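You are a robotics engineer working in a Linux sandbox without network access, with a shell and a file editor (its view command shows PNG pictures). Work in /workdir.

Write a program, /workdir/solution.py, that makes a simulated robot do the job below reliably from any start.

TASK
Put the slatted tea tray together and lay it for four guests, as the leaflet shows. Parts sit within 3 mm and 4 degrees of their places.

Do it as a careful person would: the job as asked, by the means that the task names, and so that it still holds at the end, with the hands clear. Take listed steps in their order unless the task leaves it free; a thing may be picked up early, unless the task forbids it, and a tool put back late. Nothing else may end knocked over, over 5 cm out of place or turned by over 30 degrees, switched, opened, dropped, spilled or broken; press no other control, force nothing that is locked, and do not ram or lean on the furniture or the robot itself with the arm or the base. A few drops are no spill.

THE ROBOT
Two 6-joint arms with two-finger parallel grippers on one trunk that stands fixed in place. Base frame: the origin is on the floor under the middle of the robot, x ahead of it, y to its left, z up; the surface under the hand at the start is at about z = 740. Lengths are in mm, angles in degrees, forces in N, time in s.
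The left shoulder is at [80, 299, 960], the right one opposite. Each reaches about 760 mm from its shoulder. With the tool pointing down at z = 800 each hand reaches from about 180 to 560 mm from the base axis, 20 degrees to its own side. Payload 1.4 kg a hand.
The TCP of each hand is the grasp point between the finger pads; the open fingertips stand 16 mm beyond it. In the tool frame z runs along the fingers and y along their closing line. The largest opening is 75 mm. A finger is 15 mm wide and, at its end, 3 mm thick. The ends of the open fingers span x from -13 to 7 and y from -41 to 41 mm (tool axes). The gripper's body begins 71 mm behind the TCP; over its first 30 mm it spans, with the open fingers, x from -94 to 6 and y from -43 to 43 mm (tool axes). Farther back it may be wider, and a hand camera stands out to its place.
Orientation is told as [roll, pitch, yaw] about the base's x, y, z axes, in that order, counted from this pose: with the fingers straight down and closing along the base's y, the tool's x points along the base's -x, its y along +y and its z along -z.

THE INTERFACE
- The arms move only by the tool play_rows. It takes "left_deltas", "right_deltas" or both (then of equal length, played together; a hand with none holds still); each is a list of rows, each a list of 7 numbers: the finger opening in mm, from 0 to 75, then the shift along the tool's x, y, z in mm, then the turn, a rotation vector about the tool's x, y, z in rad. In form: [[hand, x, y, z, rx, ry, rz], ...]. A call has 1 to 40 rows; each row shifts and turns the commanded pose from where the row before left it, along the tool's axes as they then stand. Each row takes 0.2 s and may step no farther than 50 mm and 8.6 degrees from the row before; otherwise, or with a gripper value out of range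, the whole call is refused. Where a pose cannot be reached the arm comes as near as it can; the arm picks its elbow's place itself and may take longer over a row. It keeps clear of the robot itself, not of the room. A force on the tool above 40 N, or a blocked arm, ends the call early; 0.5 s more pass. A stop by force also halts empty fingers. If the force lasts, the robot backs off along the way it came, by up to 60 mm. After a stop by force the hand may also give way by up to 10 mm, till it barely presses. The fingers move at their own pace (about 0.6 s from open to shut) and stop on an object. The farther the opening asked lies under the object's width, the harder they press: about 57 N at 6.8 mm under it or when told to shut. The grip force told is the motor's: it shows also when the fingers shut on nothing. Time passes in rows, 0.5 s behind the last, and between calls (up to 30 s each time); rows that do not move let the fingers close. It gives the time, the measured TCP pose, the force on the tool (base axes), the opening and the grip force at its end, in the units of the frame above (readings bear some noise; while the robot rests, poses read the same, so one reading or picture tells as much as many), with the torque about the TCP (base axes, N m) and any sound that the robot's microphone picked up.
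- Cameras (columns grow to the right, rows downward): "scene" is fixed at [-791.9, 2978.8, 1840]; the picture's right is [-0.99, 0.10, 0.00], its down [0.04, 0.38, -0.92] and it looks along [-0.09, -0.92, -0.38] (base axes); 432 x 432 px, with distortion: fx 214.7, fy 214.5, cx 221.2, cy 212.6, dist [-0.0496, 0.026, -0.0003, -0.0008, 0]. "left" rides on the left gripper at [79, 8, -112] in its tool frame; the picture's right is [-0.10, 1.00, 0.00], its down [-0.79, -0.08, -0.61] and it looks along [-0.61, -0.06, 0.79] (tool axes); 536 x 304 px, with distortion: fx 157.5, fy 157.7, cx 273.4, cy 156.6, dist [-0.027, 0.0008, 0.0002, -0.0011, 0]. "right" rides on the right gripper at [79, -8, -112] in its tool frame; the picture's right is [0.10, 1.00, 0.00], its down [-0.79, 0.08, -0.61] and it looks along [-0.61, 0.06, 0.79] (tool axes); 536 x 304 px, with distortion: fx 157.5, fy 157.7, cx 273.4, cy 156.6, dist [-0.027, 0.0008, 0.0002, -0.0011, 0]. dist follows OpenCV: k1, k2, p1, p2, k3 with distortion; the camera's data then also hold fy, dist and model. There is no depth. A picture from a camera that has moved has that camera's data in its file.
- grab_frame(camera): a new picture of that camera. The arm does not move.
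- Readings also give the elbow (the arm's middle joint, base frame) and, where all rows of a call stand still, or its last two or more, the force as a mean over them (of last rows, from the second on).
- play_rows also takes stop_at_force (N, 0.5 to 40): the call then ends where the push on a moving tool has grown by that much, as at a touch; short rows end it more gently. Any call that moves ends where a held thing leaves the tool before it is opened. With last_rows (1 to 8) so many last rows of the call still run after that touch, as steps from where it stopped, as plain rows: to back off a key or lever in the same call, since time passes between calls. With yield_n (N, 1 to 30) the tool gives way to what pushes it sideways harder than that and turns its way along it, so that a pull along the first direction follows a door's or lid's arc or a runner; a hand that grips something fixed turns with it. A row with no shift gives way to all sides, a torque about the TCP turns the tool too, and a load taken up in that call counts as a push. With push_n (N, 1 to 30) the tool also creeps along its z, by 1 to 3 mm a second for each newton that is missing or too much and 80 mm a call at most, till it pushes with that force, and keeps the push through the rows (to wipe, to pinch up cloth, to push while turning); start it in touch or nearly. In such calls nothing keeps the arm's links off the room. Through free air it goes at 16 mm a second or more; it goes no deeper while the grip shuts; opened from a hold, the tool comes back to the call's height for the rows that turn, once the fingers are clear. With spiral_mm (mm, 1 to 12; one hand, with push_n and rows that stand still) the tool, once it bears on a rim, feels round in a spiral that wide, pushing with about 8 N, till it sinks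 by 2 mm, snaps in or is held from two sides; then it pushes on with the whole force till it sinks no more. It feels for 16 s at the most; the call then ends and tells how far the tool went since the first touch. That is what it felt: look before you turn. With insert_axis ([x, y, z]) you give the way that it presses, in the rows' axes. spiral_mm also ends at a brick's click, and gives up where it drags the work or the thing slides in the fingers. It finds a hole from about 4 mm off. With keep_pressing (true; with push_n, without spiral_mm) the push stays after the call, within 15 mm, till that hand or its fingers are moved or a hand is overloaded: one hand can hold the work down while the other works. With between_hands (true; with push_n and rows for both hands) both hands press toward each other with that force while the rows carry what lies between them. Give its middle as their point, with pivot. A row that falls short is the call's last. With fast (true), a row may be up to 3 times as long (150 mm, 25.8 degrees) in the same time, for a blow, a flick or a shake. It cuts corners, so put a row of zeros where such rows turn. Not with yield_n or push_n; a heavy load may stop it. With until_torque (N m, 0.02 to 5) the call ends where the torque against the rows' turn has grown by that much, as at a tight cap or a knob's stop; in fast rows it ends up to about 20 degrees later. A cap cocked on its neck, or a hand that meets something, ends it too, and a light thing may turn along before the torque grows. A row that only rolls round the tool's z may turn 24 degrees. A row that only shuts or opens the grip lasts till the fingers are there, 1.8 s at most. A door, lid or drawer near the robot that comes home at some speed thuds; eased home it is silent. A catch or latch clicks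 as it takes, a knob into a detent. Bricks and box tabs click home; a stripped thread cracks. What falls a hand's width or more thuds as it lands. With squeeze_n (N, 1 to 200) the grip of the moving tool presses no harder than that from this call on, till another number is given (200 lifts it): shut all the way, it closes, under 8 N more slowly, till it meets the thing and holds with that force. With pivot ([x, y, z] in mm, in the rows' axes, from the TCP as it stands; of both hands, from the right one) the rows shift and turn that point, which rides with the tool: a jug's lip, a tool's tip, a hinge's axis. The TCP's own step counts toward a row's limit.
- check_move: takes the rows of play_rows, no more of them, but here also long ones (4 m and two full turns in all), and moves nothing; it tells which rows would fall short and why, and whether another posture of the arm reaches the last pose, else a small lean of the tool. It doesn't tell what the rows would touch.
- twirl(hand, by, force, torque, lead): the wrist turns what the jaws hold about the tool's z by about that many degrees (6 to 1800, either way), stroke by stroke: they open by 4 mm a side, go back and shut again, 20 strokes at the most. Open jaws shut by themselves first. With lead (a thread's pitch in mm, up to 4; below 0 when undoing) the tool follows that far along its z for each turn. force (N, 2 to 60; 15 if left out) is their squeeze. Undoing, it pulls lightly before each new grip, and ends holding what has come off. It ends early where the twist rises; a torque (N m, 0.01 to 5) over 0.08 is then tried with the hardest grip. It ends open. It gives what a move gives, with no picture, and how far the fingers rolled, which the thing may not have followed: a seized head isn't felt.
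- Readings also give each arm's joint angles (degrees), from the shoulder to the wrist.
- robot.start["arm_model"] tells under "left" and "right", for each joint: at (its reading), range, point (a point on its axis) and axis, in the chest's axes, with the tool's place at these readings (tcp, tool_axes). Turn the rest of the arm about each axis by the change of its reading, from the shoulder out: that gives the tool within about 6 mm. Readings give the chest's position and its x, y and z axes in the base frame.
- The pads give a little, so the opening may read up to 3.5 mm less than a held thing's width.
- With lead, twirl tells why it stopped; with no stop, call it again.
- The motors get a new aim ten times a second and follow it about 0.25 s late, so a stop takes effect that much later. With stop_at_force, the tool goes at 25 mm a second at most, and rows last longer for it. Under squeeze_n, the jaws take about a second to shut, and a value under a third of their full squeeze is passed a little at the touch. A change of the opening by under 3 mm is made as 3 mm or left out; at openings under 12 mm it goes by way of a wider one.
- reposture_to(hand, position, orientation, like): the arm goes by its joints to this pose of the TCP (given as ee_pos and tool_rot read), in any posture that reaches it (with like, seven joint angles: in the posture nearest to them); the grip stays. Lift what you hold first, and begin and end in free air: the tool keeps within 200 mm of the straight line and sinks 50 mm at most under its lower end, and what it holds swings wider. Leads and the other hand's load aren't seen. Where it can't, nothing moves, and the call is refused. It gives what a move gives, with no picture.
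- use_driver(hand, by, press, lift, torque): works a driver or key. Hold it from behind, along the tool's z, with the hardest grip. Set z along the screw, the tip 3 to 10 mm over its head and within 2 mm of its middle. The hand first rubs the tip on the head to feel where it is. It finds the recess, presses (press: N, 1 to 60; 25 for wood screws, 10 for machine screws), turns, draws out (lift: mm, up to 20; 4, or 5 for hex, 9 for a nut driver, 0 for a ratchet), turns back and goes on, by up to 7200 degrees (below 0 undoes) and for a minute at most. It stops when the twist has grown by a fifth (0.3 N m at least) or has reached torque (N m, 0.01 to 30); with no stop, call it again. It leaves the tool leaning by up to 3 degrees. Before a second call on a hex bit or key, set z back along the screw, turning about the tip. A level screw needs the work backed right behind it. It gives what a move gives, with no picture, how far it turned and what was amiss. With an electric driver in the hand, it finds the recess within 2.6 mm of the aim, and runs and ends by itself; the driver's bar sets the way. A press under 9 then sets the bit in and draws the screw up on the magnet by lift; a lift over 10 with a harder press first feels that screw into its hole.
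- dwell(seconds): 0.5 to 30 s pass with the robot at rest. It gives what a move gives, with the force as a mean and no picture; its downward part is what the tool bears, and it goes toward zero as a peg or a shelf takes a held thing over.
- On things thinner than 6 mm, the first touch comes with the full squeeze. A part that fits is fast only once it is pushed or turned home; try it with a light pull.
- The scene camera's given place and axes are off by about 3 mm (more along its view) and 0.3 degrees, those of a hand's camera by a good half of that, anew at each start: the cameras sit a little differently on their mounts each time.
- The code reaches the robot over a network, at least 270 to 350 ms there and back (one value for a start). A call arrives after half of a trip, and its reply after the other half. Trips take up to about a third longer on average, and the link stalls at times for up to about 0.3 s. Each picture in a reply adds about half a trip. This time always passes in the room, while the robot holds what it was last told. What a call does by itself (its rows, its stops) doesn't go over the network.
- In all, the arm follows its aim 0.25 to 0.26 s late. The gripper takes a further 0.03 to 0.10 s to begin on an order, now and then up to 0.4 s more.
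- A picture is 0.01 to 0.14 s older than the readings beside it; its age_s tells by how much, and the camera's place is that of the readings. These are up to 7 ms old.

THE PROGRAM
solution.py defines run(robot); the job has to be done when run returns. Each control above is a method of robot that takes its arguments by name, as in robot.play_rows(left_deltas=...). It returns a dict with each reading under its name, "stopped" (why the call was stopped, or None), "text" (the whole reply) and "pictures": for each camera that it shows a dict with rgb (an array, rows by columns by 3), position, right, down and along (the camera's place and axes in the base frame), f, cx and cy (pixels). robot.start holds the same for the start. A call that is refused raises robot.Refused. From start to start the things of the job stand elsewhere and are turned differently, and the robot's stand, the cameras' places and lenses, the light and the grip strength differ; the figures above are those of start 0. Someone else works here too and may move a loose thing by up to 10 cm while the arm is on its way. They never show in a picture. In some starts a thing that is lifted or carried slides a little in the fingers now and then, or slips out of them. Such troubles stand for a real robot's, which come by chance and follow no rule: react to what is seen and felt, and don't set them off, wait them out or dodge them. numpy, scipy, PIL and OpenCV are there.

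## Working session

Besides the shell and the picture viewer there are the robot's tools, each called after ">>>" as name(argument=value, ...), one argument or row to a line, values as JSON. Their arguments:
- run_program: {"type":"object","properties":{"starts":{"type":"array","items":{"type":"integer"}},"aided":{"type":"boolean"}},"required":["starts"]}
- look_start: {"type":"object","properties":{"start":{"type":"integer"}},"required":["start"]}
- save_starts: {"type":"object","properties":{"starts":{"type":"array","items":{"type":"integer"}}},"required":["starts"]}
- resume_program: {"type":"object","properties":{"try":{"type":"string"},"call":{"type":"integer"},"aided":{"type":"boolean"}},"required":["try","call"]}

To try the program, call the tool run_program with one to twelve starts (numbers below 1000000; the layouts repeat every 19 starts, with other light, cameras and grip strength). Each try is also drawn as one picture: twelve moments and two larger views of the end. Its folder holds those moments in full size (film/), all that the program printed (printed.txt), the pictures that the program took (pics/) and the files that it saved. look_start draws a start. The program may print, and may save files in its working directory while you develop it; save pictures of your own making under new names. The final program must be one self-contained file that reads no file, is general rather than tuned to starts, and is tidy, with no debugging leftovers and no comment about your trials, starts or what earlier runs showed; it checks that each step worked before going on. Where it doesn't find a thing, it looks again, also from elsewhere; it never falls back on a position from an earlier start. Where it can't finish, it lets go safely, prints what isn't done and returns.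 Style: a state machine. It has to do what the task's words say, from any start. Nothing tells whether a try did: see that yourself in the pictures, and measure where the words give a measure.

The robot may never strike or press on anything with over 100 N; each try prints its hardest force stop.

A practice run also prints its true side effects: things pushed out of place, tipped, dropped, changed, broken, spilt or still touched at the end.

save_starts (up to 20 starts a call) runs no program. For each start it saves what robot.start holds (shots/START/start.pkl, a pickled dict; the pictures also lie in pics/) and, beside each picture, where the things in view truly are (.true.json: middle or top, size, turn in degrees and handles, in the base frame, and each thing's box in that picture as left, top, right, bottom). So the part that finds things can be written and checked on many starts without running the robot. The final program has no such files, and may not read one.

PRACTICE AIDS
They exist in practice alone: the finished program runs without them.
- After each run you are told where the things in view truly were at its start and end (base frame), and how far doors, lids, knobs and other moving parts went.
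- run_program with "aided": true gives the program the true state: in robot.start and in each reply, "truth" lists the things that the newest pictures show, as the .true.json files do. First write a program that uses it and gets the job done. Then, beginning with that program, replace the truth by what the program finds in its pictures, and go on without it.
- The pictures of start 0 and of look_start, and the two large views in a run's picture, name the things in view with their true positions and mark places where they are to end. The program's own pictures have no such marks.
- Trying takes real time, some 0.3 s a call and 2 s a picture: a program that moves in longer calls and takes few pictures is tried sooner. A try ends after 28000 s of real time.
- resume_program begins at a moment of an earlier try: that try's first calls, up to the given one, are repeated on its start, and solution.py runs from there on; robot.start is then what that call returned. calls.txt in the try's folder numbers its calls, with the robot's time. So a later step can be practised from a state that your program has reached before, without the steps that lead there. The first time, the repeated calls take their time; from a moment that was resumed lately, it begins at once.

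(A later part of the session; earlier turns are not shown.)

View /workdir/v/a.png

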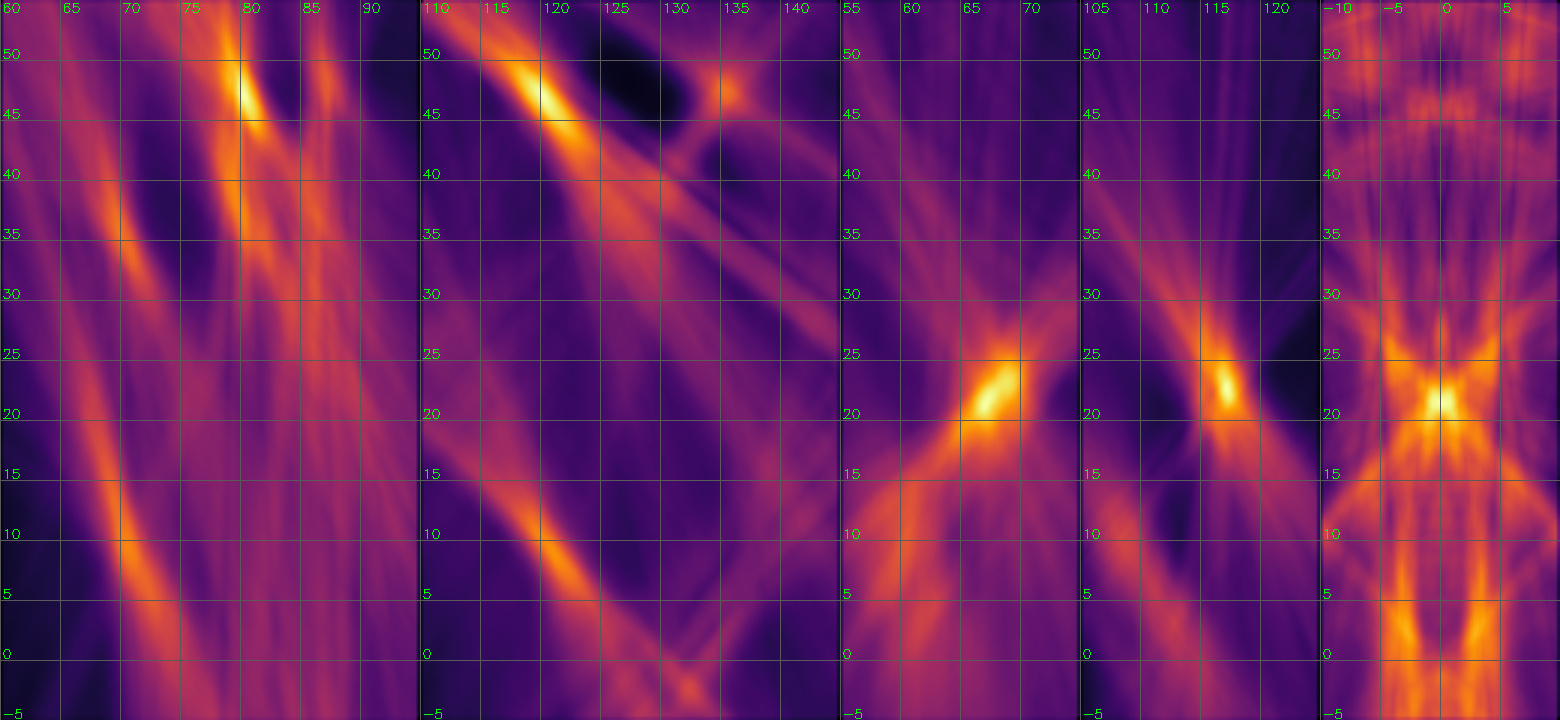

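```bash
cd /workdir; ls -la . src dev runs; cat src/a_geometry.py src/b_shapes.py
```

```text
.:
total 64
drwxr-xr-x  9 agent agent 4096 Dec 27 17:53 .
drwxr-xr-x 22 root  root  4096 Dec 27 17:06 ..
drwxr-xr-x  2 agent agent 4096 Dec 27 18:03 dev
-rw-r--r--  1 agent agent  645 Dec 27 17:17 list_truth.py
-rw-r--r--  1 agent agent  492 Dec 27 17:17 mont.py
drwxr-xr-x  2 agent agent 4096 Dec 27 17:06 pics
drwxr-xr-x  9 agent agent 4096 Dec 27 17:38 runs
drwxr-xr-x 21 agent agent 4096 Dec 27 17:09 shots
-rw-r--r--  1 agent agent  506 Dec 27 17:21 show.py
-rw-r--r--  1 agent agent  704 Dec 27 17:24 showlog.py
-rw-r--r--  1 agent agent 5653 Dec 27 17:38 solution.py
drwxr-xr-x  2 agent agent 4096 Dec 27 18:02 src
drwxr-xr-x  3 agent agent 4096 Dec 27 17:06 start0
drwxr-xr-x  2 agent agent 4096 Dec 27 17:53 v

dev:
total 124
drwxr-xr-x 2 agent agent 4096 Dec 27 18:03 .
drwxr-xr-x 9 agent agent 4096 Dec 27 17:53 ..
-rw-r--r-- 1 agent agent 1596 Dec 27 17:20 base.py
-rw-r--r-- 1 agent agent 2620 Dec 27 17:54 col.py
-rw-r--r-- 1 agent agent  751 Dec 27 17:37 crops.py
-rw-r--r-- 1 agent agent 1696 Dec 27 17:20 ex1.py
-rw-r--r-- 1 agent agent 4332 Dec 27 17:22 ex2.py
-rw-r--r-- 1 agent agent 2208 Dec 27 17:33 ex3.py
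-rw-r--r-- 1 agent agent 1716 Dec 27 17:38 ex4.py
-rw-r--r-- 1 agent agent 2420 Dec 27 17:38 exlib.py
-rw-r--r-- 1 agent agent 2436 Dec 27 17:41 flex.py
-rw-r--r-- 1 agent agent  900 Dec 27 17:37 fr.py
-rw-r--r-- 1 agent agent 2046 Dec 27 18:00 gfit.py
-rw-r--r-- 1 agent agent 1248 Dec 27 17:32 kfit.py
-rw-r--r-- 1 agent agent 1517 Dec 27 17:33 kin.py
-rw-r--r-- 1 agent agent 3284 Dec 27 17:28 leaf.py
-rw-r--r-- 1 agent agent  927 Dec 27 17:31 leaf2.py
-rw-r--r-- 1 agent agent 1010 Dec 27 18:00 lib.py
-rw-r--r-- 1 agent agent 1373 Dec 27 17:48 mount.py
-rw-r--r-- 1 agent agent 1477 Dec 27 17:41 ortho.py
-rw-r--r-- 1 agent agent 2132 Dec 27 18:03 pin.py
-rw-r--r-- 1 agent agent  903 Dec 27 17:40 poses.py
-rw-r--r-- 1 agent agent 2009 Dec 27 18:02 replay.py
-rw-r--r-- 1 agent agent  943 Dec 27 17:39 selfv.py
-rw-r--r-- 1 agent agent 3749 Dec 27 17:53 sh.py
-rw-r--r-- 1 agent agent  130 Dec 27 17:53 stack.py
-rw-r--r-- 1 agent agent 1333 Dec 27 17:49 t1.py
-rw-r--r-- 1 agent agent 2061 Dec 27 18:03 tomo.py
-rw-r--r-- 1 agent agent 6640 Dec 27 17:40 vis0.py

runs:
total 36
drwxr-xr-x 9 agent agent 4096 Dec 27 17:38 .
drwxr-xr-x 9 agent agent 4096 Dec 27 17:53 ..
drwxr-xr-x 3 agent agent 4096 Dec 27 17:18 002_start4
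drwxr-xr-x 4 agent agent 4096 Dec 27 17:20 003_start0
drwxr-xr-x 4 agent agent 4096 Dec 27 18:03 004_start12
drwxr-xr-x 4 agent agent 4096 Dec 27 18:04 005_start11
drwxr-xr-x 4 agent agent 4096 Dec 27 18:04 005_start17
drwxr-xr-x 4 agent agent 4096 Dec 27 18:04 005_start6
drwxr-xr-x 4 agent agent 4096 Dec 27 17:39 006_start17

src:
total 68
drwxr-xr-x 2 agent agent  4096 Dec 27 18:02 .
drwxr-xr-x 9 agent agent  4096 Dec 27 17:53 ..
-rw-r--r-- 1 agent agent  2816 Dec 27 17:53 a_geometry.py
-rw-r--r-- 1 agent agent 13569 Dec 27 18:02 b_shapes.py
-rw-r--r-- 1 agent agent 11254 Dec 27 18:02 c_vision.py
-rw-r--r-- 1 agent agent 10292 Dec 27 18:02 d_arm.py
-rw-r--r-- 1 agent agent 14191 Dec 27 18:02 e_world.py
"""Put the slatted tea tray together and lay it for four guests.

The hand cameras keep a model of the table up to date by fitting the parts' outlines to each picture; the same fit
calibrates the arms. A planner picks arm and grasp for each part, and a state machine works through the leaflet.
Lengths are in mm, angles in degrees, poses are 4 x 4 matrices in the base frame.
"""
import cv2
import numpy as np
from scipy.spatial.transform import Rotation

TABLE = 740.0
UP = np.array([0.0, 0.0, 1.0])


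# ---------------------------------------------------------------------------------------------------------- geometry

def turn(axis, degrees):
    """Rotation matrices about a coordinate axis."""
    angle = np.radians(degrees)
    j, k = (axis + 1) % 3, (axis + 2) % 3
    R = np.zeros(np.shape(angle) + (3, 3))
    R[..., axis, axis] = 1
    R[..., j, j] = R[..., k, k] = np.cos(angle)
    R[..., k, j] = np.sin(angle)
    R[..., j, k] = -np.sin(angle)
    return R


def pose(position=(0, 0, 0), R=np.eye(3)):
    position = np.asarray(position, float)
    T = np.zeros(np.broadcast_shapes(position.shape[:-1], R.shape[:-2]) + (4, 4))
    T[..., :3, :3], T[..., :3, 3], T[..., 3, 3] = R, position, 1
    return T


def flat(x, y, z, yaw=0.0):
    return pose(np.stack(np.broadcast_arrays(x, y, z), -1), turn(2, yaw))


def inverse(T):
    R = np.swapaxes(T[..., :3, :3], -1, -2)
    return pose(-(R @ T[..., :3, 3:])[..., 0], R)


def apply(T, points):
    return points @ np.swapaxes(T[..., :3, :3], -1, -2) + T[..., None, :3, 3]


def raised(T, height):
    return flat(0, 0, height) @ T


def nudge(x):
    """The pose made by a shift and a rotation vector."""
    return pose(x[:3], Rotation.from_rotvec(np.array(x[3:], float), degrees=True).as_matrix())


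def difference(A, B):
    """Shift and rotation vector that lead from pose A to pose B, in A's axes."""
    D = inverse(A) @ B
    return np.r_[D[:3, 3], Rotation.from_matrix(D[:3, :3]).as_rotvec(degrees=True)]


def heading(T):
    return np.degrees(np.arctan2(T[..., 1, 0] - T[..., 0, 1], T[..., 0, 0] + T[..., 1, 1]))


def lean(T):
    return np.degrees(np.arccos(np.clip(T[..., 2, 2], -1, 1)))


def wrap(angle, period=360.0):
    return (angle + period / 2) % period - period / 2


def length(v):
    return np.sqrt((v * v).sum(-1))


def unit(v):
    return v / (length(v)[..., None] + 1e-12)


def resample(corners, step):
    """Points at even distances along a polyline, and its direction there."""
    corners = np.array(corners, float)
    run = np.r_[0, np.cumsum(length(np.diff(corners, axis=0)))]
    n = max(1, round(run[-1] / step))
    at = (np.arange(n) + 0.5) * run[-1] / n
    before, here, after = (np.stack([np.interp(at + d, run, c) for c in corners.T], -1) for d in (-step, 0, step))
    return here, unit(after - before)


# ------------------------------------------------------------------------------------------------------------ shapes
# An edge is a row of: point, tangent, outward direction, and colour weights under which inside is brighter than outside.

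POINT, TANGENT, OUTWARD, CONTRAST = slice(0, 3), slice(3, 6), slice(6, 9), slice(9, 12)
YELLOW, DARK_RED, STEEL = (0.4, 0.7, -0.7), (-0.3, -0.9, 0.7), (-0.6, 0.0, 0.9)
CLAY, GREEN, BRIGHT, DARK = (1.1, -1.5, 0.1), (-1.0, 0.7, 0.3), (0.25, 0.25, 0.25), (-0.3, -0.3, -0.3)
COLOUR = {YELLOW: "yellow", DARK_RED: "red", STEEL: "grey", CLAY: "red", GREEN: "green", DARK: "grey"}


def edges(points, tangents, outward, contrast):
    return np.hstack(np.broadcast_arrays(points, tangents, np.array(outward, float), np.array(contrast, float)))


def line(a, b, outward, contrast, step=5.0):
    return edges(*resample([a, b], step), outward, contrast)


def rectangle(x, y, z, contrast, corner=2.0, step=5.0):
    return np.vstack([line((corner - x, s * y, z), (x - corner, s * y, z), (0, s, 0), contrast, step) for s in (-1, 1)]
                     + [line((s * x, corner - y, z), (s * x, y - corner, z), (s, 0, 0), contrast, step) for s in (-1, 1)])


def facing(E, eye):
    return ((eye - E[:, POINT]) * E[:, OUTWARD]).sum(1) > 0


def loop(radius, z, n=40):
    """Points and tangents round the z axis; the radius is a number or a function of the angle."""
    def at(angle):
        r = radius(wrap(angle)) if callable(radius) else radius
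        return np.c_[r * np.cos(np.radians(angle)), r * np.sin(np.radians(angle)), np.full(n, z)]
    angle = np.arange(n) * 360.0 / n
    return at(angle), unit(at(angle + 1) - at(angle - 1))


def tube(curve, thickness, eye, side, contrast):
    """One side of the outline of a round bar that follows a curve; on a loop, side 1 is the outer one."""
    points, tangents = curve
    outward = side * unit(np.cross(tangents, eye - points))
    return edges(points + outward * np.reshape(thickness, (-1, 1)), tangents, outward, contrast)


def box_distance(P, middle, half):
    d = np.abs(P - middle) - half
    return length(np.maximum(d, 0)) + np.minimum(d.max(-1), 0)


class Lathe:
    """A solid of revolution, given as (radius, height) from the bottom up."""

    def __init__(self, *profile):
        self.r, self.z = np.array(profile, float).T
        self.samples, along = resample(profile, 1.0)
        self.normals = np.c_[along[:, 1], -along[:, 0]]

    def distance(self, P):
        slope = np.interp(P[..., 2], self.samples[:, 1], np.maximum(self.normals[:, 0], 0.6))
        side = (length(P[..., :2]) - np.interp(P[..., 2], self.z, self.r)) * slope
        ends = np.maximum(P[..., 2] - self.z[-1], self.z[0] - P[..., 2])
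        return np.hypot(np.maximum(side, 0), np.maximum(ends, 0)) + np.minimum(np.maximum(side, ends), 0)

    def outline(self, eye, contrast, step=3.5):
        (r, z), (nr, nz) = self.samples.T, self.normals.T
        cosine = (nr * r + nz * (z - eye[2])) / (nr * length(eye[:2]) + 1e-9)
        seen = (np.abs(cosine) < 0.985) & (z > 3)
        rows = [np.zeros((0, 12))]
        for side in (-1, 1) if seen.sum() > 2 else ():
            angle = np.arctan2(eye[1], eye[0]) + side * np.arccos(cosine[seen])
            ring = np.c_[np.cos(angle), np.sin(angle)]
            points, normals = np.c_[ring * r[seen, None], z[seen]], np.c_[ring * nr[seen, None], nz[seen]]
            run = np.r_[0, np.cumsum(length(np.diff(points, axis=0)))]
            keep = np.unique(run // step, return_index=True)[1]
            rows.append(edges(points, unit(np.cross(normals, eye - points)), normals, contrast)[keep])
        return np.vstack(rows)


class Shape:
    """A kind of part, standing on z = 0. Its period is the turn after which it looks the same (0: any turn), its waist
    the height of the middle of what one sees of it, and its skin a grid of points on its upper side."""
    count, period, scale_doubt = 1, 0, 0.007

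    def __init__(self):
        x, y = (np.linspace(-h, h, int(h / 0.75) + 1) for h in self.half)
        skin = np.stack(np.meshgrid(x, y, self.height + 1.0), -1).reshape(-1, 3)
        falling = np.arange(len(skin))
        while len(falling):
            gap = self.distance(skin[falling])
            falling = falling[(gap > 0.3) & (skin[falling, 2] > 0)]
            skin[falling, 2] -= np.maximum(0.25, 0.8 * self.distance(skin[falling]))
        self.skin = skin[skin[:, 2] > 0]

    def against_itself(self, E, eye):
        """Which edges the eye sees in front of the part's own body."""
        beyond = E[:, None, POINT] + unit(E[:, POINT] - eye)[:, None] * np.arange(5.0, 60, 5)[:, None]
        return self.distance(beyond + E[:, None, OUTWARD]).min(1, initial=1.0) < 0

    def rim(self, curve, thickness, eye):
        E = tube(curve, thickness, eye, 1, self.contrast)
        E[self.against_itself(E, eye), CONTRAST] = BRIGHT
        return E

    def flanks(self, E, eye):
        return E[~self.against_itself(E, eye)]


class Frame(Shape):
    name, half, height, waist, period, contrast = "frame", (136, 88), 48, 24, 180, DARK_RED
    inner, ledge, ledge_top, tooth_top, floor = (120.5, 80.5), 70.0, 36.0, 42.0, 6.0

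    def distance(self, P):
        block = box_distance(P, (0, 0, self.height / 2), (*self.half, self.height / 2))
        well = box_distance(P, (0, 0, self.floor + 500), (self.inner[0], self.ledge, 500))
        pockets = box_distance(P, (0, 0, self.ledge_top + 500), (*self.inner, 500))
        return np.maximum(block, -np.minimum(well, pockets))

    def outline(self, eye):
        top, foot = (rectangle(*self.half, z, self.contrast, 4, 7) for z in (self.height - 0.4, 0.4))
        inner = rectangle(*self.inner, self.height - 0.4, self.contrast, 4, 7)
        inner[:, OUTWARD] *= -1
        return np.vstack([top[~facing(top, eye)], foot[facing(foot, eye)]])


class Pan(Shape):
    name, half, height, waist, period, contrast = "drip pan", (117, 67), 25, 12, 180, STEEL
    wall, fin = 14.0, (29.0, 2.0)

    def distance(self, P):
        block = box_distance(P, (0, 0, self.wall / 2), (*self.half, self.wall / 2))
        well = box_distance(P, (0, 0, 502), (self.half[0] - 5, self.half[1] - 5, 500))
        fin = box_distance(P, (0, 0, self.height / 2), (*self.fin, self.height / 2))
        return np.minimum(np.maximum(block, -well), fin)

    def outline(self, eye):
        return rectangle(*self.half, self.wall, self.contrast, 14, 6)


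class Slat(Shape):
    name, half, height, waist, period, contrast, count = "slat", (15, 79), 12, 11, 180, YELLOW, 6

    def distance(self, P):
        return box_distance(P, (0, 0, self.height / 2), (*self.half, self.height / 2))

    def outline(self, eye):
        return rectangle(*self.half, self.height, self.contrast, 2, 5.5)


class Teapot(Shape):
    name, half, height, waist, period, contrast = "teapot", (59, 29), 57, 27, 360, CLAY
    body = Lathe((17, 0), (24, 6), (27.5, 13), (28.5, 20), (27, 30), (23, 43), (19.5, 53), (19.5, 57))
    spout = resample([(27, 0, 20), (36, 0, 25), (43, 0, 34), (48, 0, 45), (55, 0, 54)], 3.5)
    handle = resample([(-23, 0, 42), (-34, 0, 46), (-45, 0, 44), (-52, 0, 35), (-50, 0, 24), (-41, 0, 16), (-28, 0, 13)], 3.5)
    bars = ((spout, np.linspace(6, 3, len(spout[0]))), (handle, np.full(len(handle[0]), 3.2)))
    mouth = loop(18.2, 55.7, 28)

    def distance(self, P):
        d = self.body.distance(P)
        for (points, _), thickness in self.bars:
            d = np.minimum(d, (length(P[..., None, :] - points[::2]) - thickness[::2]).min(-1))
        return d

    def outline(self, eye):
        bars = [tube(curve, thickness, eye, side, CLAY) for curve, thickness in self.bars for side in (-1, 1)]
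        return np.vstack([self.flanks(np.vstack([self.body.outline(eye, CLAY)] + bars), eye),
                          self.flanks(tube(self.mouth, 1.3, eye, 1, CLAY), eye), tube(self.mouth, 1.3, eye, -1, (0.7, 0, 0))])


class Pitcher(Shape):
    name, half, height, waist, period, contrast = "pitcher", (30, 28), 66, 36, 360, GREEN
    body = Lathe((19, 0), (24, 6), (27, 14), (28, 22), (27, 34), (24.5, 48), (23.3, 57), (23.8, 66))
    mouth = loop(lambda angle: 22.8 + 5.5 * np.exp(-(angle / 17) ** 2), 64.7, 56)

    def distance(self, P):
        return np.minimum(self.body.distance(P), length(P - (25, 0, 62)) - 4)

    def outline(self, eye):
        inner = tube(self.mouth, 1.3, eye, -1, BRIGHT)
        return np.vstack([self.flanks(self.body.outline(eye, GREEN), eye), self.rim(self.mouth, 1.3, eye),
                          inner[inner[:, POINT][:, :2] @ unit(eye[:2]) > -5]])


class Sieve(Shape):
    name, half, height, waist, contrast = "sieve", (29, 29), 26, 25, STEEL
    body = Lathe((16, 0), (19, 13), (27.5, 14), (29, 26))
    mouth = loop(28.3, 25.3, 44)

    def distance(self, P):
        return self.body.distance(P)

    def outline(self, eye):
        return tube(self.mouth, 0.7, eye, 1, STEEL)


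class Lid(Shape):
    name, half, height, waist, contrast = "lid", (21, 21), 29, 11, CLAY
    body = Lathe((15.5, 0), (15.5, 8), (21, 8.2), (21, 10.5), (5, 17), (4.5, 18), (6, 21), (6, 26), (4, 29))
    brim = loop(19.8, 9.4, 36)

    def distance(self, P):
        return self.body.distance(P)

    def outline(self, eye):
        return tube(self.brim, 1.2, eye, 1, CLAY)


class Cup(Shape):
    name, half, height, waist, contrast, count = "cup", (24, 24), 32, 23, STEEL, 4
    body = Lathe((13, 0), (13.5, 3), (17, 6), (20, 12), (21.5, 20), (22.7, 27), (23.8, 32))
    mouth = loop(22.6, 30.8, 36)

    def distance(self, P):
        return self.body.distance(P)

    def outline(self, eye):
        return np.vstack([self.flanks(self.body.outline(eye, STEEL), eye), self.rim(self.mouth, 1.2, eye)])


SHAPES = FRAME, PAN, SLAT, TEAPOT, PITCHER, SIEVE, LID, CUP = (
    Frame(), Pan(), Slat(), Teapot(), Pitcher(), Sieve(), Lid(), Cup())


class Gripper:
    """A gripper in its tool frame; the right one mirrors the left. A section is (z, least x, most x, least y, most y)."""
    contrast = DARK

    def __init__(self, sign):
        self.sign = sign

    def solids(self, opening):
        """Both fingers, the rack, the body, the wrist and the camera, each as the corners of a run of sections."""
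        h = opening / 2
        finger = np.array([(16, -5, 6.5, h, h + 3), (-10, -23, 6.5, h, h + 7.7), (-51, -53, 6.5, h, h + 25),
                           (-70, -94, 6.5, h, h + 25)])
        solids = [finger, finger * (1, 1, 1, -1, -1), [(-62, -12, 5, h - 35, h), (-75, -12, 5, h - 35, h)],
                  [(-71, -94, 4, -37, 43), (-92, -94, 4, -37, 43), (-135, -76, -12, -32, 32)],
                  [(-135, -80, -8, -36, 36), (-215, -105, 5, -50, 50)],
                  [(-100, 64, 86, -8, 24), (-118, 64, 96, -8, 24), (-145, -10, 80, -16, 24)]]
        return [np.array([[(x0, y0, z), (x1, y0, z), (x1, y1, z), (x0, y1, z)] for z, x0, x1, y0, y1 in solid])
                * (1, self.sign, 1) for solid in solids]

    def cloud(self, opening):
        """Points all over the surface, denser towards the fingertips."""
        points = []
        for solid in self.solids(opening):
            for a, b in zip(solid, solid[1:]):
                step = 5 if a[0, 2] > 0 else 12 if a[0, 2] > -50 else 22
                for share in np.linspace(0, 1, int(abs(a[0, 2] - b[0, 2]) / step) + 2):
                    ring = a + (b - a) * share
                    points += [np.linspace(p, q, int(length(p - q) / step) + 1, endpoint=False)
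                               for p, q in zip(ring, np.roll(ring, -1, 0))]
        return np.unique(np.vstack(points).round(1), axis=0)

    def outline(self, eye):
        """What the hand's own camera sees of the wide open gripper."""
        E = np.vstack([line(a, b, outward, DARK, 3.0) for a, b, outward in GRIPPER_EDGES])
        E[:, 1:9:3] *= self.sign
        return E

    def distance(self, P):
        return np.full(P.shape[:-1], np.inf)


GRIPPER_EDGES = (
    ((6.2, -40.8, 14.8), (6.2, -44.7, -7.2), (0, -1, 0)), ((6.2, -46.0, -12.2), (6.2, -62.1, -50.7), (0, -1, 0)),
    ((6.2, 40.9, 14.8), (6.2, 44.8, -7.2), (0, 1, 0)), ((6.2, 46.1, -12.2), (6.2, 60.2, -46.2), (0, 1, 0)),
    ((6.2, -39.4, 16.3), (6.2, -37.8, 16.3), (0, 0, 1)), ((6.2, 39.8, 16.3), (6.2, 38.2, 16.3), (0, 0, 1)),
    ((-6.8, -36.5, 10.3), (-42.8, -37.1, -39.2), (0, 1, 0)), ((-8.8, 36.9, 6.8), (-32.8, 37.5, -29.2), (0, -1, 0)),
    ((2.2, -63.6, -60.7), (-28.8, -63.4, -60.7), (0, -1, 0)), ((2.2, 62.2, -69.2), (-22.8, 62.1, -69.2), (0, 1, 0)),
    ((6.2, 61.4, -51.2), (6.2, 61.4, -66.2), (0, 1, 0)), ((5.2, 2.3, -65.2), (5.2, 2.6, -71.2), (0, -1, 0)),
    ((5.2, 6.2, -62.2), (5.2, 24.2, -62.1), (0, 0, 1)), ((3.2, -17.8, -71.9), (3.2, 0.2, -71.9), (0, 0, 1)))


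def hidden(shape, points, eye, margin):
    """Which points the shape hides from the eye, or nearly so; all are in the shape's own axes."""
    way = eye - points
    way[np.abs(way) < 1e-6] = 1e-6
    low, high = np.r_[-np.array(shape.half), 0] - 2, np.r_[shape.half, shape.height] + 2
    a, b = (low - points) / way, (high - points) / way
    first = np.maximum(np.minimum(a, b).max(1), 3 / length(way))
    last = np.minimum(np.maximum(a, b).min(1), 1)
    hit = np.flatnonzero(first < last)
    share = first[hit, None] + (last - first)[hit, None] * np.linspace(0, 1, 16) ** 1.5
    allowed = np.minimum(margin, 0.15 * share * length(way)[hit, None] - 1.2)
    result = np.zeros(len(points), bool)
    result[hit] = (shape.distance(points[hit, None] + way[hit, None] * share[..., None]) < allowed).any(1)
    return result
```

```bash
cd /workdir; cat src/c_vision.py src/d_arm.py
```

```text
# ------------------------------------------------------------------------------------------------------------ vision

WOOD = np.array([128.0, 112.0, 92.0], np.float32)


def chroma(rgb):
    """Redness (against green) and coolness (blue against red) of each pixel."""
    r, g, b = np.moveaxis(np.log(rgb), -1, 0)
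    return r - g + 0.85 * (b - g), b - r


class Picture:
    """A hand camera's picture, with its colours balanced on the table's wood and the gripper masked out."""

    def __init__(self, shot, wood):
        self.focal, self.middle = np.array([shot["f"], shot["fy"]]), np.array([shot["cx"], shot["cy"]])
        self.distortion = np.array(shot["dist"], float)
        rgb = shot["rgb"].astype(np.float32)
        self.size = np.array(rgb.shape[1::-1])
        soft = cv2.GaussianBlur(rgb, (0, 0), 1.0) + 2
        redness, coolness = chroma(soft)
        brown = (np.abs(redness + 0.025) < 0.07) & (np.abs(coolness + 0.4) < 0.27)
        self.wood = np.median(soft[brown], 0) if brown.sum() > 1500 else wood
        self.rgb = cv2.GaussianBlur(rgb, (0, 0), 0.6) * (WOOD / self.wood)
        redness, coolness = chroma(soft / self.wood)
        self.light = soft[..., 1] / self.wood[1]
        self.colours = {"red": (redness > 0.09) & (coolness < 0.45),
                        "yellow": (redness < -0.07) & (coolness < 0.2) & (self.light > 0.9),
                        "green": (redness < -0.15) & (coolness > 0.22),
                        "grey": (np.abs(redness) < 0.09) & (coolness > 0.25),
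                        "wood": (np.abs(redness) < 0.06) & (np.abs(coolness) < 0.2) & (self.light > 0.45)}
        self.blind = np.zeros(rgb.shape[:2], np.uint8)

    def project(self, Q):
        xy = Q[..., :2] / np.maximum(Q[..., 2:], 1.0)
        k1, k2, p1, p2, k3 = self.distortion
        x, y = xy[..., 0], xy[..., 1]
        r2 = np.minimum(x * x + y * y, 8)
        bend = np.stack([2 * p1 * x * y + p2 * (r2 + 2 * x * x), p1 * (r2 + 2 * y * y) + 2 * p2 * x * y], -1)
        return (xy * (1 + r2 * (k1 + r2 * (k2 + r2 * k3)))[..., None] + bend) * self.focal + self.middle

    def rays(self, pixels):
        rays = np.c_[(pixels - self.middle) / self.focal, np.ones(len(pixels))] * 100
        for _ in range(6):
            rays[:, :2] += (pixels - self.project(rays)) / self.focal * 100
        return unit(rays)

    def paint(self, image, Q, value):
        """Fill the convex hull of points, given in the camera's axes."""
        Q = Q[Q[:, 2] > 10]
        if len(Q) > 2:
            corners = np.clip(self.project(Q), -3000, 3000).round().astype(np.int32)
            cv2.fillConvexPoly(image, cv2.convexHull(corners), value)

    def mask(self, solids):
        for solid in solids:
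            for a, b in zip(solid, solid[1:]):
                self.paint(self.blind, np.vstack([a, b]), 1)
        self.blind = cv2.dilate(self.blind, np.ones((7, 7), np.uint8))

    def lookup(self, image, pixels):
        at = np.clip(pixels.round(), 0, self.size - 1).astype(int)
        return image[at[..., 1], at[..., 0]]

    def shows(self, Q):
        pixels = self.project(Q)
        inside = (Q[:, 2] > 20) & (pixels > 3).all(1) & (pixels < self.size - 4).all(1)
        return inside & (self.lookup(self.blind, pixels) == 0)

    def steps(self, pixels, normals, contrast, reach):
        """The three likeliest colour steps along each normal: their offsets and their heights."""
        offsets = np.arange(-reach - 1, reach + 1.01, 0.5)
        across = pixels[:, None] + offsets[:, None] * normals[:, None]
        along = normals[:, None, ::-1] * (1, -1)
        colours = sum(cv2.remap(self.rgb, (across + k * along).astype(np.float32), None, cv2.INTER_CUBIC,
                                borderMode=cv2.BORDER_REPLICATE) for k in (-1, 0, 1)) / 3
        profile = (colours * contrast[:, None]).sum(2)
        fall = profile[:, :-2] - profile[:, 2:]
        before, here, after = fall[:, :-2], fall[:, 1:-1], fall[:, 2:]
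        height = np.where((here >= before) & (here > after) & (here > 2.5), here, 0)
        place = offsets[2:-2] + 0.25 * (before - after) / np.minimum(before - 2 * here + after, -1e-6)
        best = np.argsort(-np.sqrt(height) / (1 + (offsets[2:-2] / reach) ** 2), axis=1)[:, :3]
        return np.take_along_axis(place * (height > 0), best, 1), np.take_along_axis(height, best, 1)


class Sighting:
    """A shape at a pose in the camera's axes, and how well the picture bears it out."""

    def __init__(self, shape, seen):
        self.shape, self.seen, self.fitted = shape, seen, seen
        self.eye = inverse(seen)[:3, 3]
        self.edges = shape.outline(self.eye)

    def trace(self, picture, others):
        """Keep the edges in view, and find how they move in the picture when the shape moves."""
        E = self.edges
        Q = apply(self.seen, E[:, POINT])
        keep = picture.shows(Q)
        if not isinstance(self.shape, Gripper):
            keep &= ~hidden(self.shape, E[:, POINT], self.eye, -0.7)
        for shape, back in others:
            if keep.any():
                keep[keep] = ~hidden(shape, apply(back, Q[keep]), back[:3, 3], 1.5)
        self.share = keep.mean()
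        self.edges, Q = E[keep], Q[keep]
        E = self.edges
        self.pixels = picture.project(Q)
        slope = np.stack([picture.project(Q + 0.01 * axis) - self.pixels for axis in self.seen[:3, :3].T], -1) * 100
        along, outward = (slope @ E[:, TANGENT, None])[..., 0], (slope @ E[:, OUTWARD, None])[..., 0]
        self.normals = unit(along[:, ::-1] * (1, -1))
        self.normals *= np.where((self.normals * outward).sum(1) < 0, -1, 1)[:, None]
        self.flow = np.concatenate([slope, np.radians(np.cross(E[:, None, POINT], slope))], -1)
        self.jacobian = (self.normals[:, None] @ self.flow)[:, 0]
        self.weight = np.minimum(1, 1.3 * length(along))

    def judge(self, picture, offset, weight, found):
        """Sum the edges up into what they say about the pose, and into the share that agrees in the worst direction."""
        J = self.jacobian
        self.information, self.pull = J.T @ (J * weight[:, None]), J.T @ (weight * offset)
        self.amount = self.weight.sum()
        planar = J[:, [0, 1, 5]] * (1, 1, 60 / max(self.shape.half)) if hasattr(self.shape, "half") else J[:, :3]
        whole, agreeing = (planar.T @ (planar * w[:, None]) + 0.3 * np.eye(3) for w in (self.weight, self.weight * found))
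        self.support = np.linalg.eigvals(np.linalg.solve(whole, agreeing)).real.min()
        self.agreement = (self.weight * found).sum() / (self.amount + 1e-6)
        colour = picture.colours[COLOUR[self.shape.contrast]]
        border = (self.edges[:, CONTRAST] == self.shape.contrast).all(1)
        inside, outside = (picture.lookup(colour, (self.pixels + d * self.normals)[border]) for d in (-2.5, 3))
        self.inside, self.outside = (a.sum() / (len(a) + 1e-6) for a in (inside, outside))

    @property
    def good(self):
        return self.amount > 6 and self.support > 0.33 and self.agreement > 0.5


def rough_alignment(picture, sightings, covariance):
    """The likely motion that best lays the outlines round patches of their own colour."""
    root = np.linalg.cholesky(covariance + 1e-6 * np.eye(len(covariance)))
    rng, probes = np.random.default_rng(0), []
    stride = 1 + sum(len(s.pixels) for s in sightings) // 250
    for i, s in enumerate(sightings):
        image = cv2.blur(picture.colours[COLOUR[s.shape.contrast]].astype(np.float32), (5, 5))
        probes.append((image, s.pixels[::stride], s.normals[::stride], s.flow[::stride] @ root[6 * i:6 * i + 6]))
    flow = np.vstack([p[3].reshape(-1, len(root)) for p in probes])
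    axes = np.linalg.svd(flow, full_matrices=False)[2][:6].T
    best = np.zeros((1, axes.shape[1]))
    for count, spread in ((1500, 1.0), (600, 0.3), (400, 0.12)):
        tries = np.vstack([best, best[rng.integers(len(best), size=count)] + spread * rng.normal(size=(count, best.shape[1]))])
        score = -0.6 * (tries ** 2).sum(1)
        for image, pixels, normals, flow in probes:
            moved = pixels + np.moveaxis(flow @ axes @ tries.T, -1, 0)
            score += (picture.lookup(image, moved - 2.5 * normals) - picture.lookup(image, moved + 2.5 * normals)).sum(1)
        best = tries[np.argsort(-score)[:12]]
    return root @ axes @ best[0]


def align(picture, guesses, covariance, others=()):
    """Fit outlines to a picture. Guesses and others are (shape, pose in the camera's axes); others only hide things."""
    n = len(guesses)
    x = np.zeros(6 * n)

    def traced():
        sightings = [Sighting(shape, seen @ nudge(x[6 * i:6 * i + 6])) for i, (shape, seen) in enumerate(guesses)]
        backs = [(s.shape, inverse(s.seen)) for s in sightings] + [(shape, inverse(seen)) for shape, seen in others]
        for i, s in enumerate(sightings):
            s.trace(picture, backs[:i] + backs[i + 1:])
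        return sightings, np.concatenate([np.full(len(s.pixels), i) for i, s in enumerate(sightings)])

    sightings, owner = traced()
    if len(owner) < 6:
        for s in sightings:
            s.judge(picture, *np.zeros((3, len(s.pixels))))
        return sightings
    blocks = covariance.reshape(n, 6, n, 6)[np.arange(n), :, np.arange(n)]
    doubt = np.concatenate([np.sqrt(((s.jacobian @ b) * s.jacobian).sum(1)) for s, b in zip(sightings, blocks)])
    if np.median(doubt) > 3:
        x = rough_alignment(picture, sightings, covariance)
        sightings, owner = traced()
    for stage, width in enumerate((np.clip(np.percentile(doubt, 90), 1.5, 3.5), 1.2)):
        if stage:
            sightings, owner = traced()
        if not len(owner):
            break
        J, pixels, normals, density = (np.concatenate([getattr(s, a) for s in sightings])
                                       for a in ("jacobian", "pixels", "normals", "weight"))
        contrast = np.vstack([s.edges[:, CONTRAST] for s in sightings])
        places, heights = picture.steps(pixels, normals, contrast, round(2.5 * width))
        trust = (heights / (heights + 5)) ** 2 * np.sqrt(heights / (heights.max(1, keepdims=True) + 1e-6))
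        full = np.zeros((len(J), n, 6))
        full[np.arange(len(J)), owner] = J
        full, start = full.reshape(len(J), -1), x.copy()
        for blur in np.geomspace(width, 0.7, 9):
            miss = places - (full @ (x - start))[:, None]
            likely = trust / (1 + (miss / blur) ** 2 / 3) ** 3
            offset = (likely * places).sum(1) / (likely.sum(1) + 1e-9)
            weight = density * likely.sum(1) / (likely.sum(1) + 0.15) / blur ** 2
            information = full.T @ (full * weight[:, None])
            x = covariance @ np.linalg.solve(np.eye(6 * n) + information @ covariance,
                                             full.T @ (weight * offset) + information @ start)
    for i, s in enumerate(sightings):
        if not len(owner):
            s.judge(picture, *np.zeros((3, 0)))
            continue
        own = owner == i
        found = ((np.abs(miss[own]) < 0.8 + 0.4 * length(J[own, :3])[:, None]) & (heights[own] > 3)).any(1)
        s.judge(picture, offset[own], weight[own], found)
        s.fitted = s.seen @ nudge((x - start)[6 * i:6 * i + 6])
    return sightings


# -------------------------------------------------------------------------------------------------------------- arms

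UPPER_ARM, FOREARM, WRIST, ELBOW_BEND = 264.0, 252.24, 74.2, 13.72
TOOL, DOWN = np.array([44.0, 0.0, 166.1]), np.diag([-1.0, 1.0, -1.0])
LOWEST, HIGHEST = np.array([-148, -88, 2, -88, 2, -118.0]), np.array([173, 118, 175, 88, 178, 118.0])
WIDE_OPEN = 75.0

# Spread of an arm's errors: joint offsets, sag, slack in the gears, the tool's offset, and what wanders with the posture.
ARM_ERRORS = np.r_[[1.2] * 6, [0.4] * 3, [0.15] * 6, [5] * 3, [3] * 3, [1.5] * 3, [0.4] * 3]
OFFSET, WANDER = slice(15, 21), slice(21, 27)


class Trouble(Exception):
    """A step did not go as planned."""


def from_reading(position, angles):
    return pose(position, Rotation.from_euler("xyz", angles, degrees=True).as_matrix() @ DOWN)


class Hand:
    """One arm. Its pose is where the tool truly is, as far as the pictures have told."""

    def __init__(self, robot, side):
        self.robot, self.side, self.sign = robot, side, 1 if side == "left" else -1
        self.shoulder = np.array([60.0, 300.0 * self.sign, 960.0])
        self.gripper, self.wood = Gripper(self.sign), WOOD
        self.errors, self.slack, self.travelled = np.zeros(len(ARM_ERRORS)), np.zeros(6), 0.0
        self.lag = np.array([[-0.2, -0.2, -0.6, -0.7, -0.4, -0.5], [0.4, 1.1, 0.45, 0.15, 0.4, 0.5]])
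        self.read(robot.start)
        self.command, self.opening = None, WIDE_OPEN
        shot = robot.start["pictures"][side]
        axes = Rotation.from_matrix(np.c_[shot["right"], shot["down"], shot["along"]]).as_matrix()
        self.mount = inverse(self.forward(self.q)) @ pose(shot["position"], axes)
        self.mount_doubt = np.diag([2.0, 2.0, 2.0, 0.1, 0.1, 0.1]) ** 2

    # ---- kinematics

    def forward(self, q):
        q, s = np.moveaxis(np.asarray(q, float), -1, 0), self.sign
        a, b = np.radians(q[1]), np.radians(q[1] + q[2] - ELBOW_BEND)
        swing = turn(2, -s * q[0])
        pitch = swing @ turn(1, q[1] + q[2] + q[3] - 180)
        R = pitch @ turn(0, s * (q[4] - 90)) @ turn(2, s * q[5]) @ DOWN
        out, up = 20 + UPPER_ARM * np.sin(a) + FOREARM * np.sin(b), UPPER_ARM * np.cos(a) + FOREARM * np.cos(b)
        wrist = self.shoulder + swing[..., 0] * out[..., None] + UP * up[..., None] - WRIST * pitch[..., 2]
        return pose(wrist + R @ TOOL, R)

    def backward(self, T):
        """Joint angles for a pose, and how far they stay from the arm's limits."""
        s, R = self.sign, T[..., :3, :3]
        W = T[..., :3, 3] - R @ TOOL - self.shoulder
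        swing = np.degrees(np.arctan2(W[..., 1], W[..., 0]))
        M = turn(2, -swing) @ R @ DOWN
        pitch, roll = np.arctan2(M[..., 0, 2], M[..., 2, 2]), -np.arcsin(np.clip(M[..., 1, 2], -1, 1))
        out, up = length(W[..., :2]) + WRIST * np.sin(pitch) - 20, W[..., 2] + WRIST * np.cos(pitch)
        span = np.hypot(out, up)
        bend = np.arccos(np.clip((span ** 2 - UPPER_ARM ** 2 - FOREARM ** 2) / (2 * UPPER_ARM * FOREARM), -1, 1))
        lift = np.arctan2(out, up) - np.arctan2(FOREARM * np.sin(bend), UPPER_ARM + FOREARM * np.cos(bend))
        lift, bend, pitch, roll, spin = np.degrees([lift, bend, pitch, roll, np.arctan2(M[..., 1, 0], M[..., 1, 1])])
        q = np.stack([-s * swing, lift, bend + ELBOW_BEND, pitch + 180 - lift - bend - ELBOW_BEND, 90 + s * roll, s * spin], -1)
        limits = np.minimum(q - LOWEST, HIGHEST - q).min(-1)
        return q, np.minimum(np.minimum(UPPER_ARM + FOREARM - span, limits), (length(W[..., :2]) - 90) / 3)

    def joint_errors(self, q):
        """How the true joint angles differ from the read ones, per unit of each error."""
        hand = -0.4 * np.sin(np.radians(q[..., 1] + q[..., 2] + q[..., 3] - 180))
        elbow = hand + np.sin(np.radians(q[..., 1] + q[..., 2] - ELBOW_BEND))
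        load = np.stack([elbow + 1.5 * np.sin(np.radians(q[..., 1])) - 1.5, elbow - 1, hand], -1)
        table = np.zeros(q.shape + (15,))
        table[..., :6], table[..., 9:] = np.eye(6), np.diag(self.slack)
        table[..., [1, 2, 3], [6, 7, 8]] = load
        return table

    def offset(self):
        return nudge(self.errors[OFFSET] + self.errors[WANDER])

    def pose_at(self, q):
        return self.forward(q + self.joint_errors(q) @ self.errors[:15]) @ self.offset()

    def joints_for(self, T):
        """The readings at which the tool truly has this pose, and the margin to the arm's limits."""
        true, margin = self.backward(T @ inverse(self.offset()))
        q = true - self.joint_errors(true) @ self.errors[:15]
        q = true - self.joint_errors(q) @ self.errors[:15]
        return q, np.minimum(margin, self.backward(self.forward(q))[1] - 180 * (q[..., 2] < ELBOW_BEND))

    @property
    def pose(self):
        return self.pose_at(self.q)

    @property
    def camera(self):
        return self.pose @ self.mount

    def sensitivity(self):
        """How the tool moves, in its own axes, per unit of each error."""
        here = self.pose
        joints = np.array([difference(here, T) for T in self.pose_at(self.q + 0.01 * np.eye(6))]).T * 100
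        return np.hstack([joints @ self.joint_errors(self.q), np.eye(6), np.eye(6)])

    # ---- motion

    def read(self, reply):
        self.q = self.backward(from_reading(reply[self.side + "_ee_pos"], reply[self.side + "_tool_rot"]))[0]
        self.width, self.force = reply[self.side + "_grip_width"], np.array(reply[self.side + "_force"])

    def passed(self, waypoints):
        """Follow the slack in the gears along the joint angles that the arm went through."""
        for step in np.diff(waypoints, axis=0):
            self.slack = np.clip(self.slack + step / 0.15, -1, 1)
            self.travelled += length(step)

    def anchor(self):
        """Make the commanded pose known again by sending the arm to the pose that it reads."""
        T, before = self.forward(self.q), self.q
        angles = Rotation.from_matrix(T[:3, :3] @ DOWN).as_euler("xyz", degrees=True)
        reply = self.robot.reposture_to(hand=self.side, position=T[:3, 3].tolist(), orientation=angles.tolist(),
                                        like=np.insert(self.q, 2, 0).tolist())
        self.command = before
        self.read(reply)
        self.passed([before, self.q])

    def play(self, commands, **options):
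        """Play joint commands as rows; a stop loses the commanded pose."""
        poses = self.forward([self.command, *commands])
        rows = [[float(self.opening), *d[:3], *np.radians(d[3:])] for d in map(difference, poses, poses[1:])]
        for first in range(0, len(rows), 40):
            try:
                reply = self.robot.play_rows(**{self.side + "_deltas": np.array(rows[first:first + 40]).tolist()}, **options)
            except self.robot.Refused as refusal:
                raise Trouble(f"a move was refused: {refusal}")
            self.read(reply)
            if reply["stopped"]:
                self.command = self.q
                raise Trouble(f"the {self.side} arm was stopped: {reply['stopped']}")
            self.command = commands[min(first + 40, len(rows)) - 1]

    def follow(self, waypoints, speed=150.0, learn=True):
        """Go through joint readings, leading each joint by what it lags behind in its direction of travel."""
        way = np.vstack([self.q, waypoints])
        poses = self.forward(way)
        steps = np.array([difference(a, b) for a, b in zip(poses, poses[1:])])
        time = np.r_[0, np.cumsum(np.maximum(length(steps[:, :3]) / speed, length(steps[:, 3:]) / min(speed / 4, 27)) + 1e-6)]
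        ticks = np.linspace(0, time[-1], int(time[-1] / 0.2) + 2)
        way = np.stack([np.interp(ticks, time, joint) for joint in way.T], -1)
        commands, direction, mark, lag = [], np.zeros(6), way[0], self.q - self.command
        for q in way[1:]:
            moving = np.abs(q - mark) > 0.03
            direction, mark = np.where(moving, np.sign(q - mark), direction), np.where(moving, q, mark)
            lag = np.where(direction > 0, self.lag[0], np.where(direction < 0, self.lag[1], lag))
            commands.append(q - lag)
        self.play(commands + commands[-1:])
        self.passed([*way[:-1], self.q])
        if learn:
            joints, row = np.flatnonzero(direction), (direction[direction != 0] < 0).astype(int)
            change = (self.q - self.command)[joints] - self.lag[row, joints]
            far = np.abs(way - way[0]).max(0)[joints] > 3
            stuck = np.abs(self.q - way[0])[joints] < 0.02
            self.lag[row, joints] += change - 0.08 * stuck * direction[joints]
            self.lag[1 - row, joints] += change * far
            middle, half = self.lag.mean(0), np.clip((self.lag[1] - self.lag[0]) / 2, 0.1, 1.3)
            self.lag = np.array([middle - half, middle + half])

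    def settle(self, T, within=0.5):
        """Creep onto a pose by the readings."""
        for _ in range(5):
            miss = difference(self.pose, T)
            if length(miss[:3]) < within and length(miss[3:]) < within * 0.8:
                return
            self.follow(self.joints_for(T)[0], 60)

    def fingers(self, opening, **options):
        self.opening = opening
        self.play([self.command] * 3, **options)

    def picture(self, shot=None):
        """Take a picture; while the fingers are wide open, their outline tells where the camera sits."""
        picture = Picture(shot or self.robot.grab_frame(camera=self.side)["pictures"][self.side], self.wood)
        self.wood = picture.wood
        if self.width > WIDE_OPEN - 0.7 and self.mount_doubt[0, 0] > 0.015:
            guess = inverse(self.mount)
            sighting, = align(picture, [(self.gripper, guess)], self.mount_doubt + np.diag([1, 1, 1, 0, 0, 0]))
            if sighting.agreement > 0.6:
                doubt = np.linalg.inv(sighting.information) + np.diag([0.2, 0.2, 0.2, 0.1, 0.1, 0.1]) ** 2
                gain = self.mount_doubt @ np.linalg.inv(self.mount_doubt + doubt)
                self.mount = inverse(guess @ nudge(gain @ difference(guess, sighting.fitted)))
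                self.mount_doubt -= gain @ self.mount_doubt
        picture.mask([apply(inverse(self.mount), solid) for solid in self.gripper.solids(self.width)[:4]])
        return picture
```

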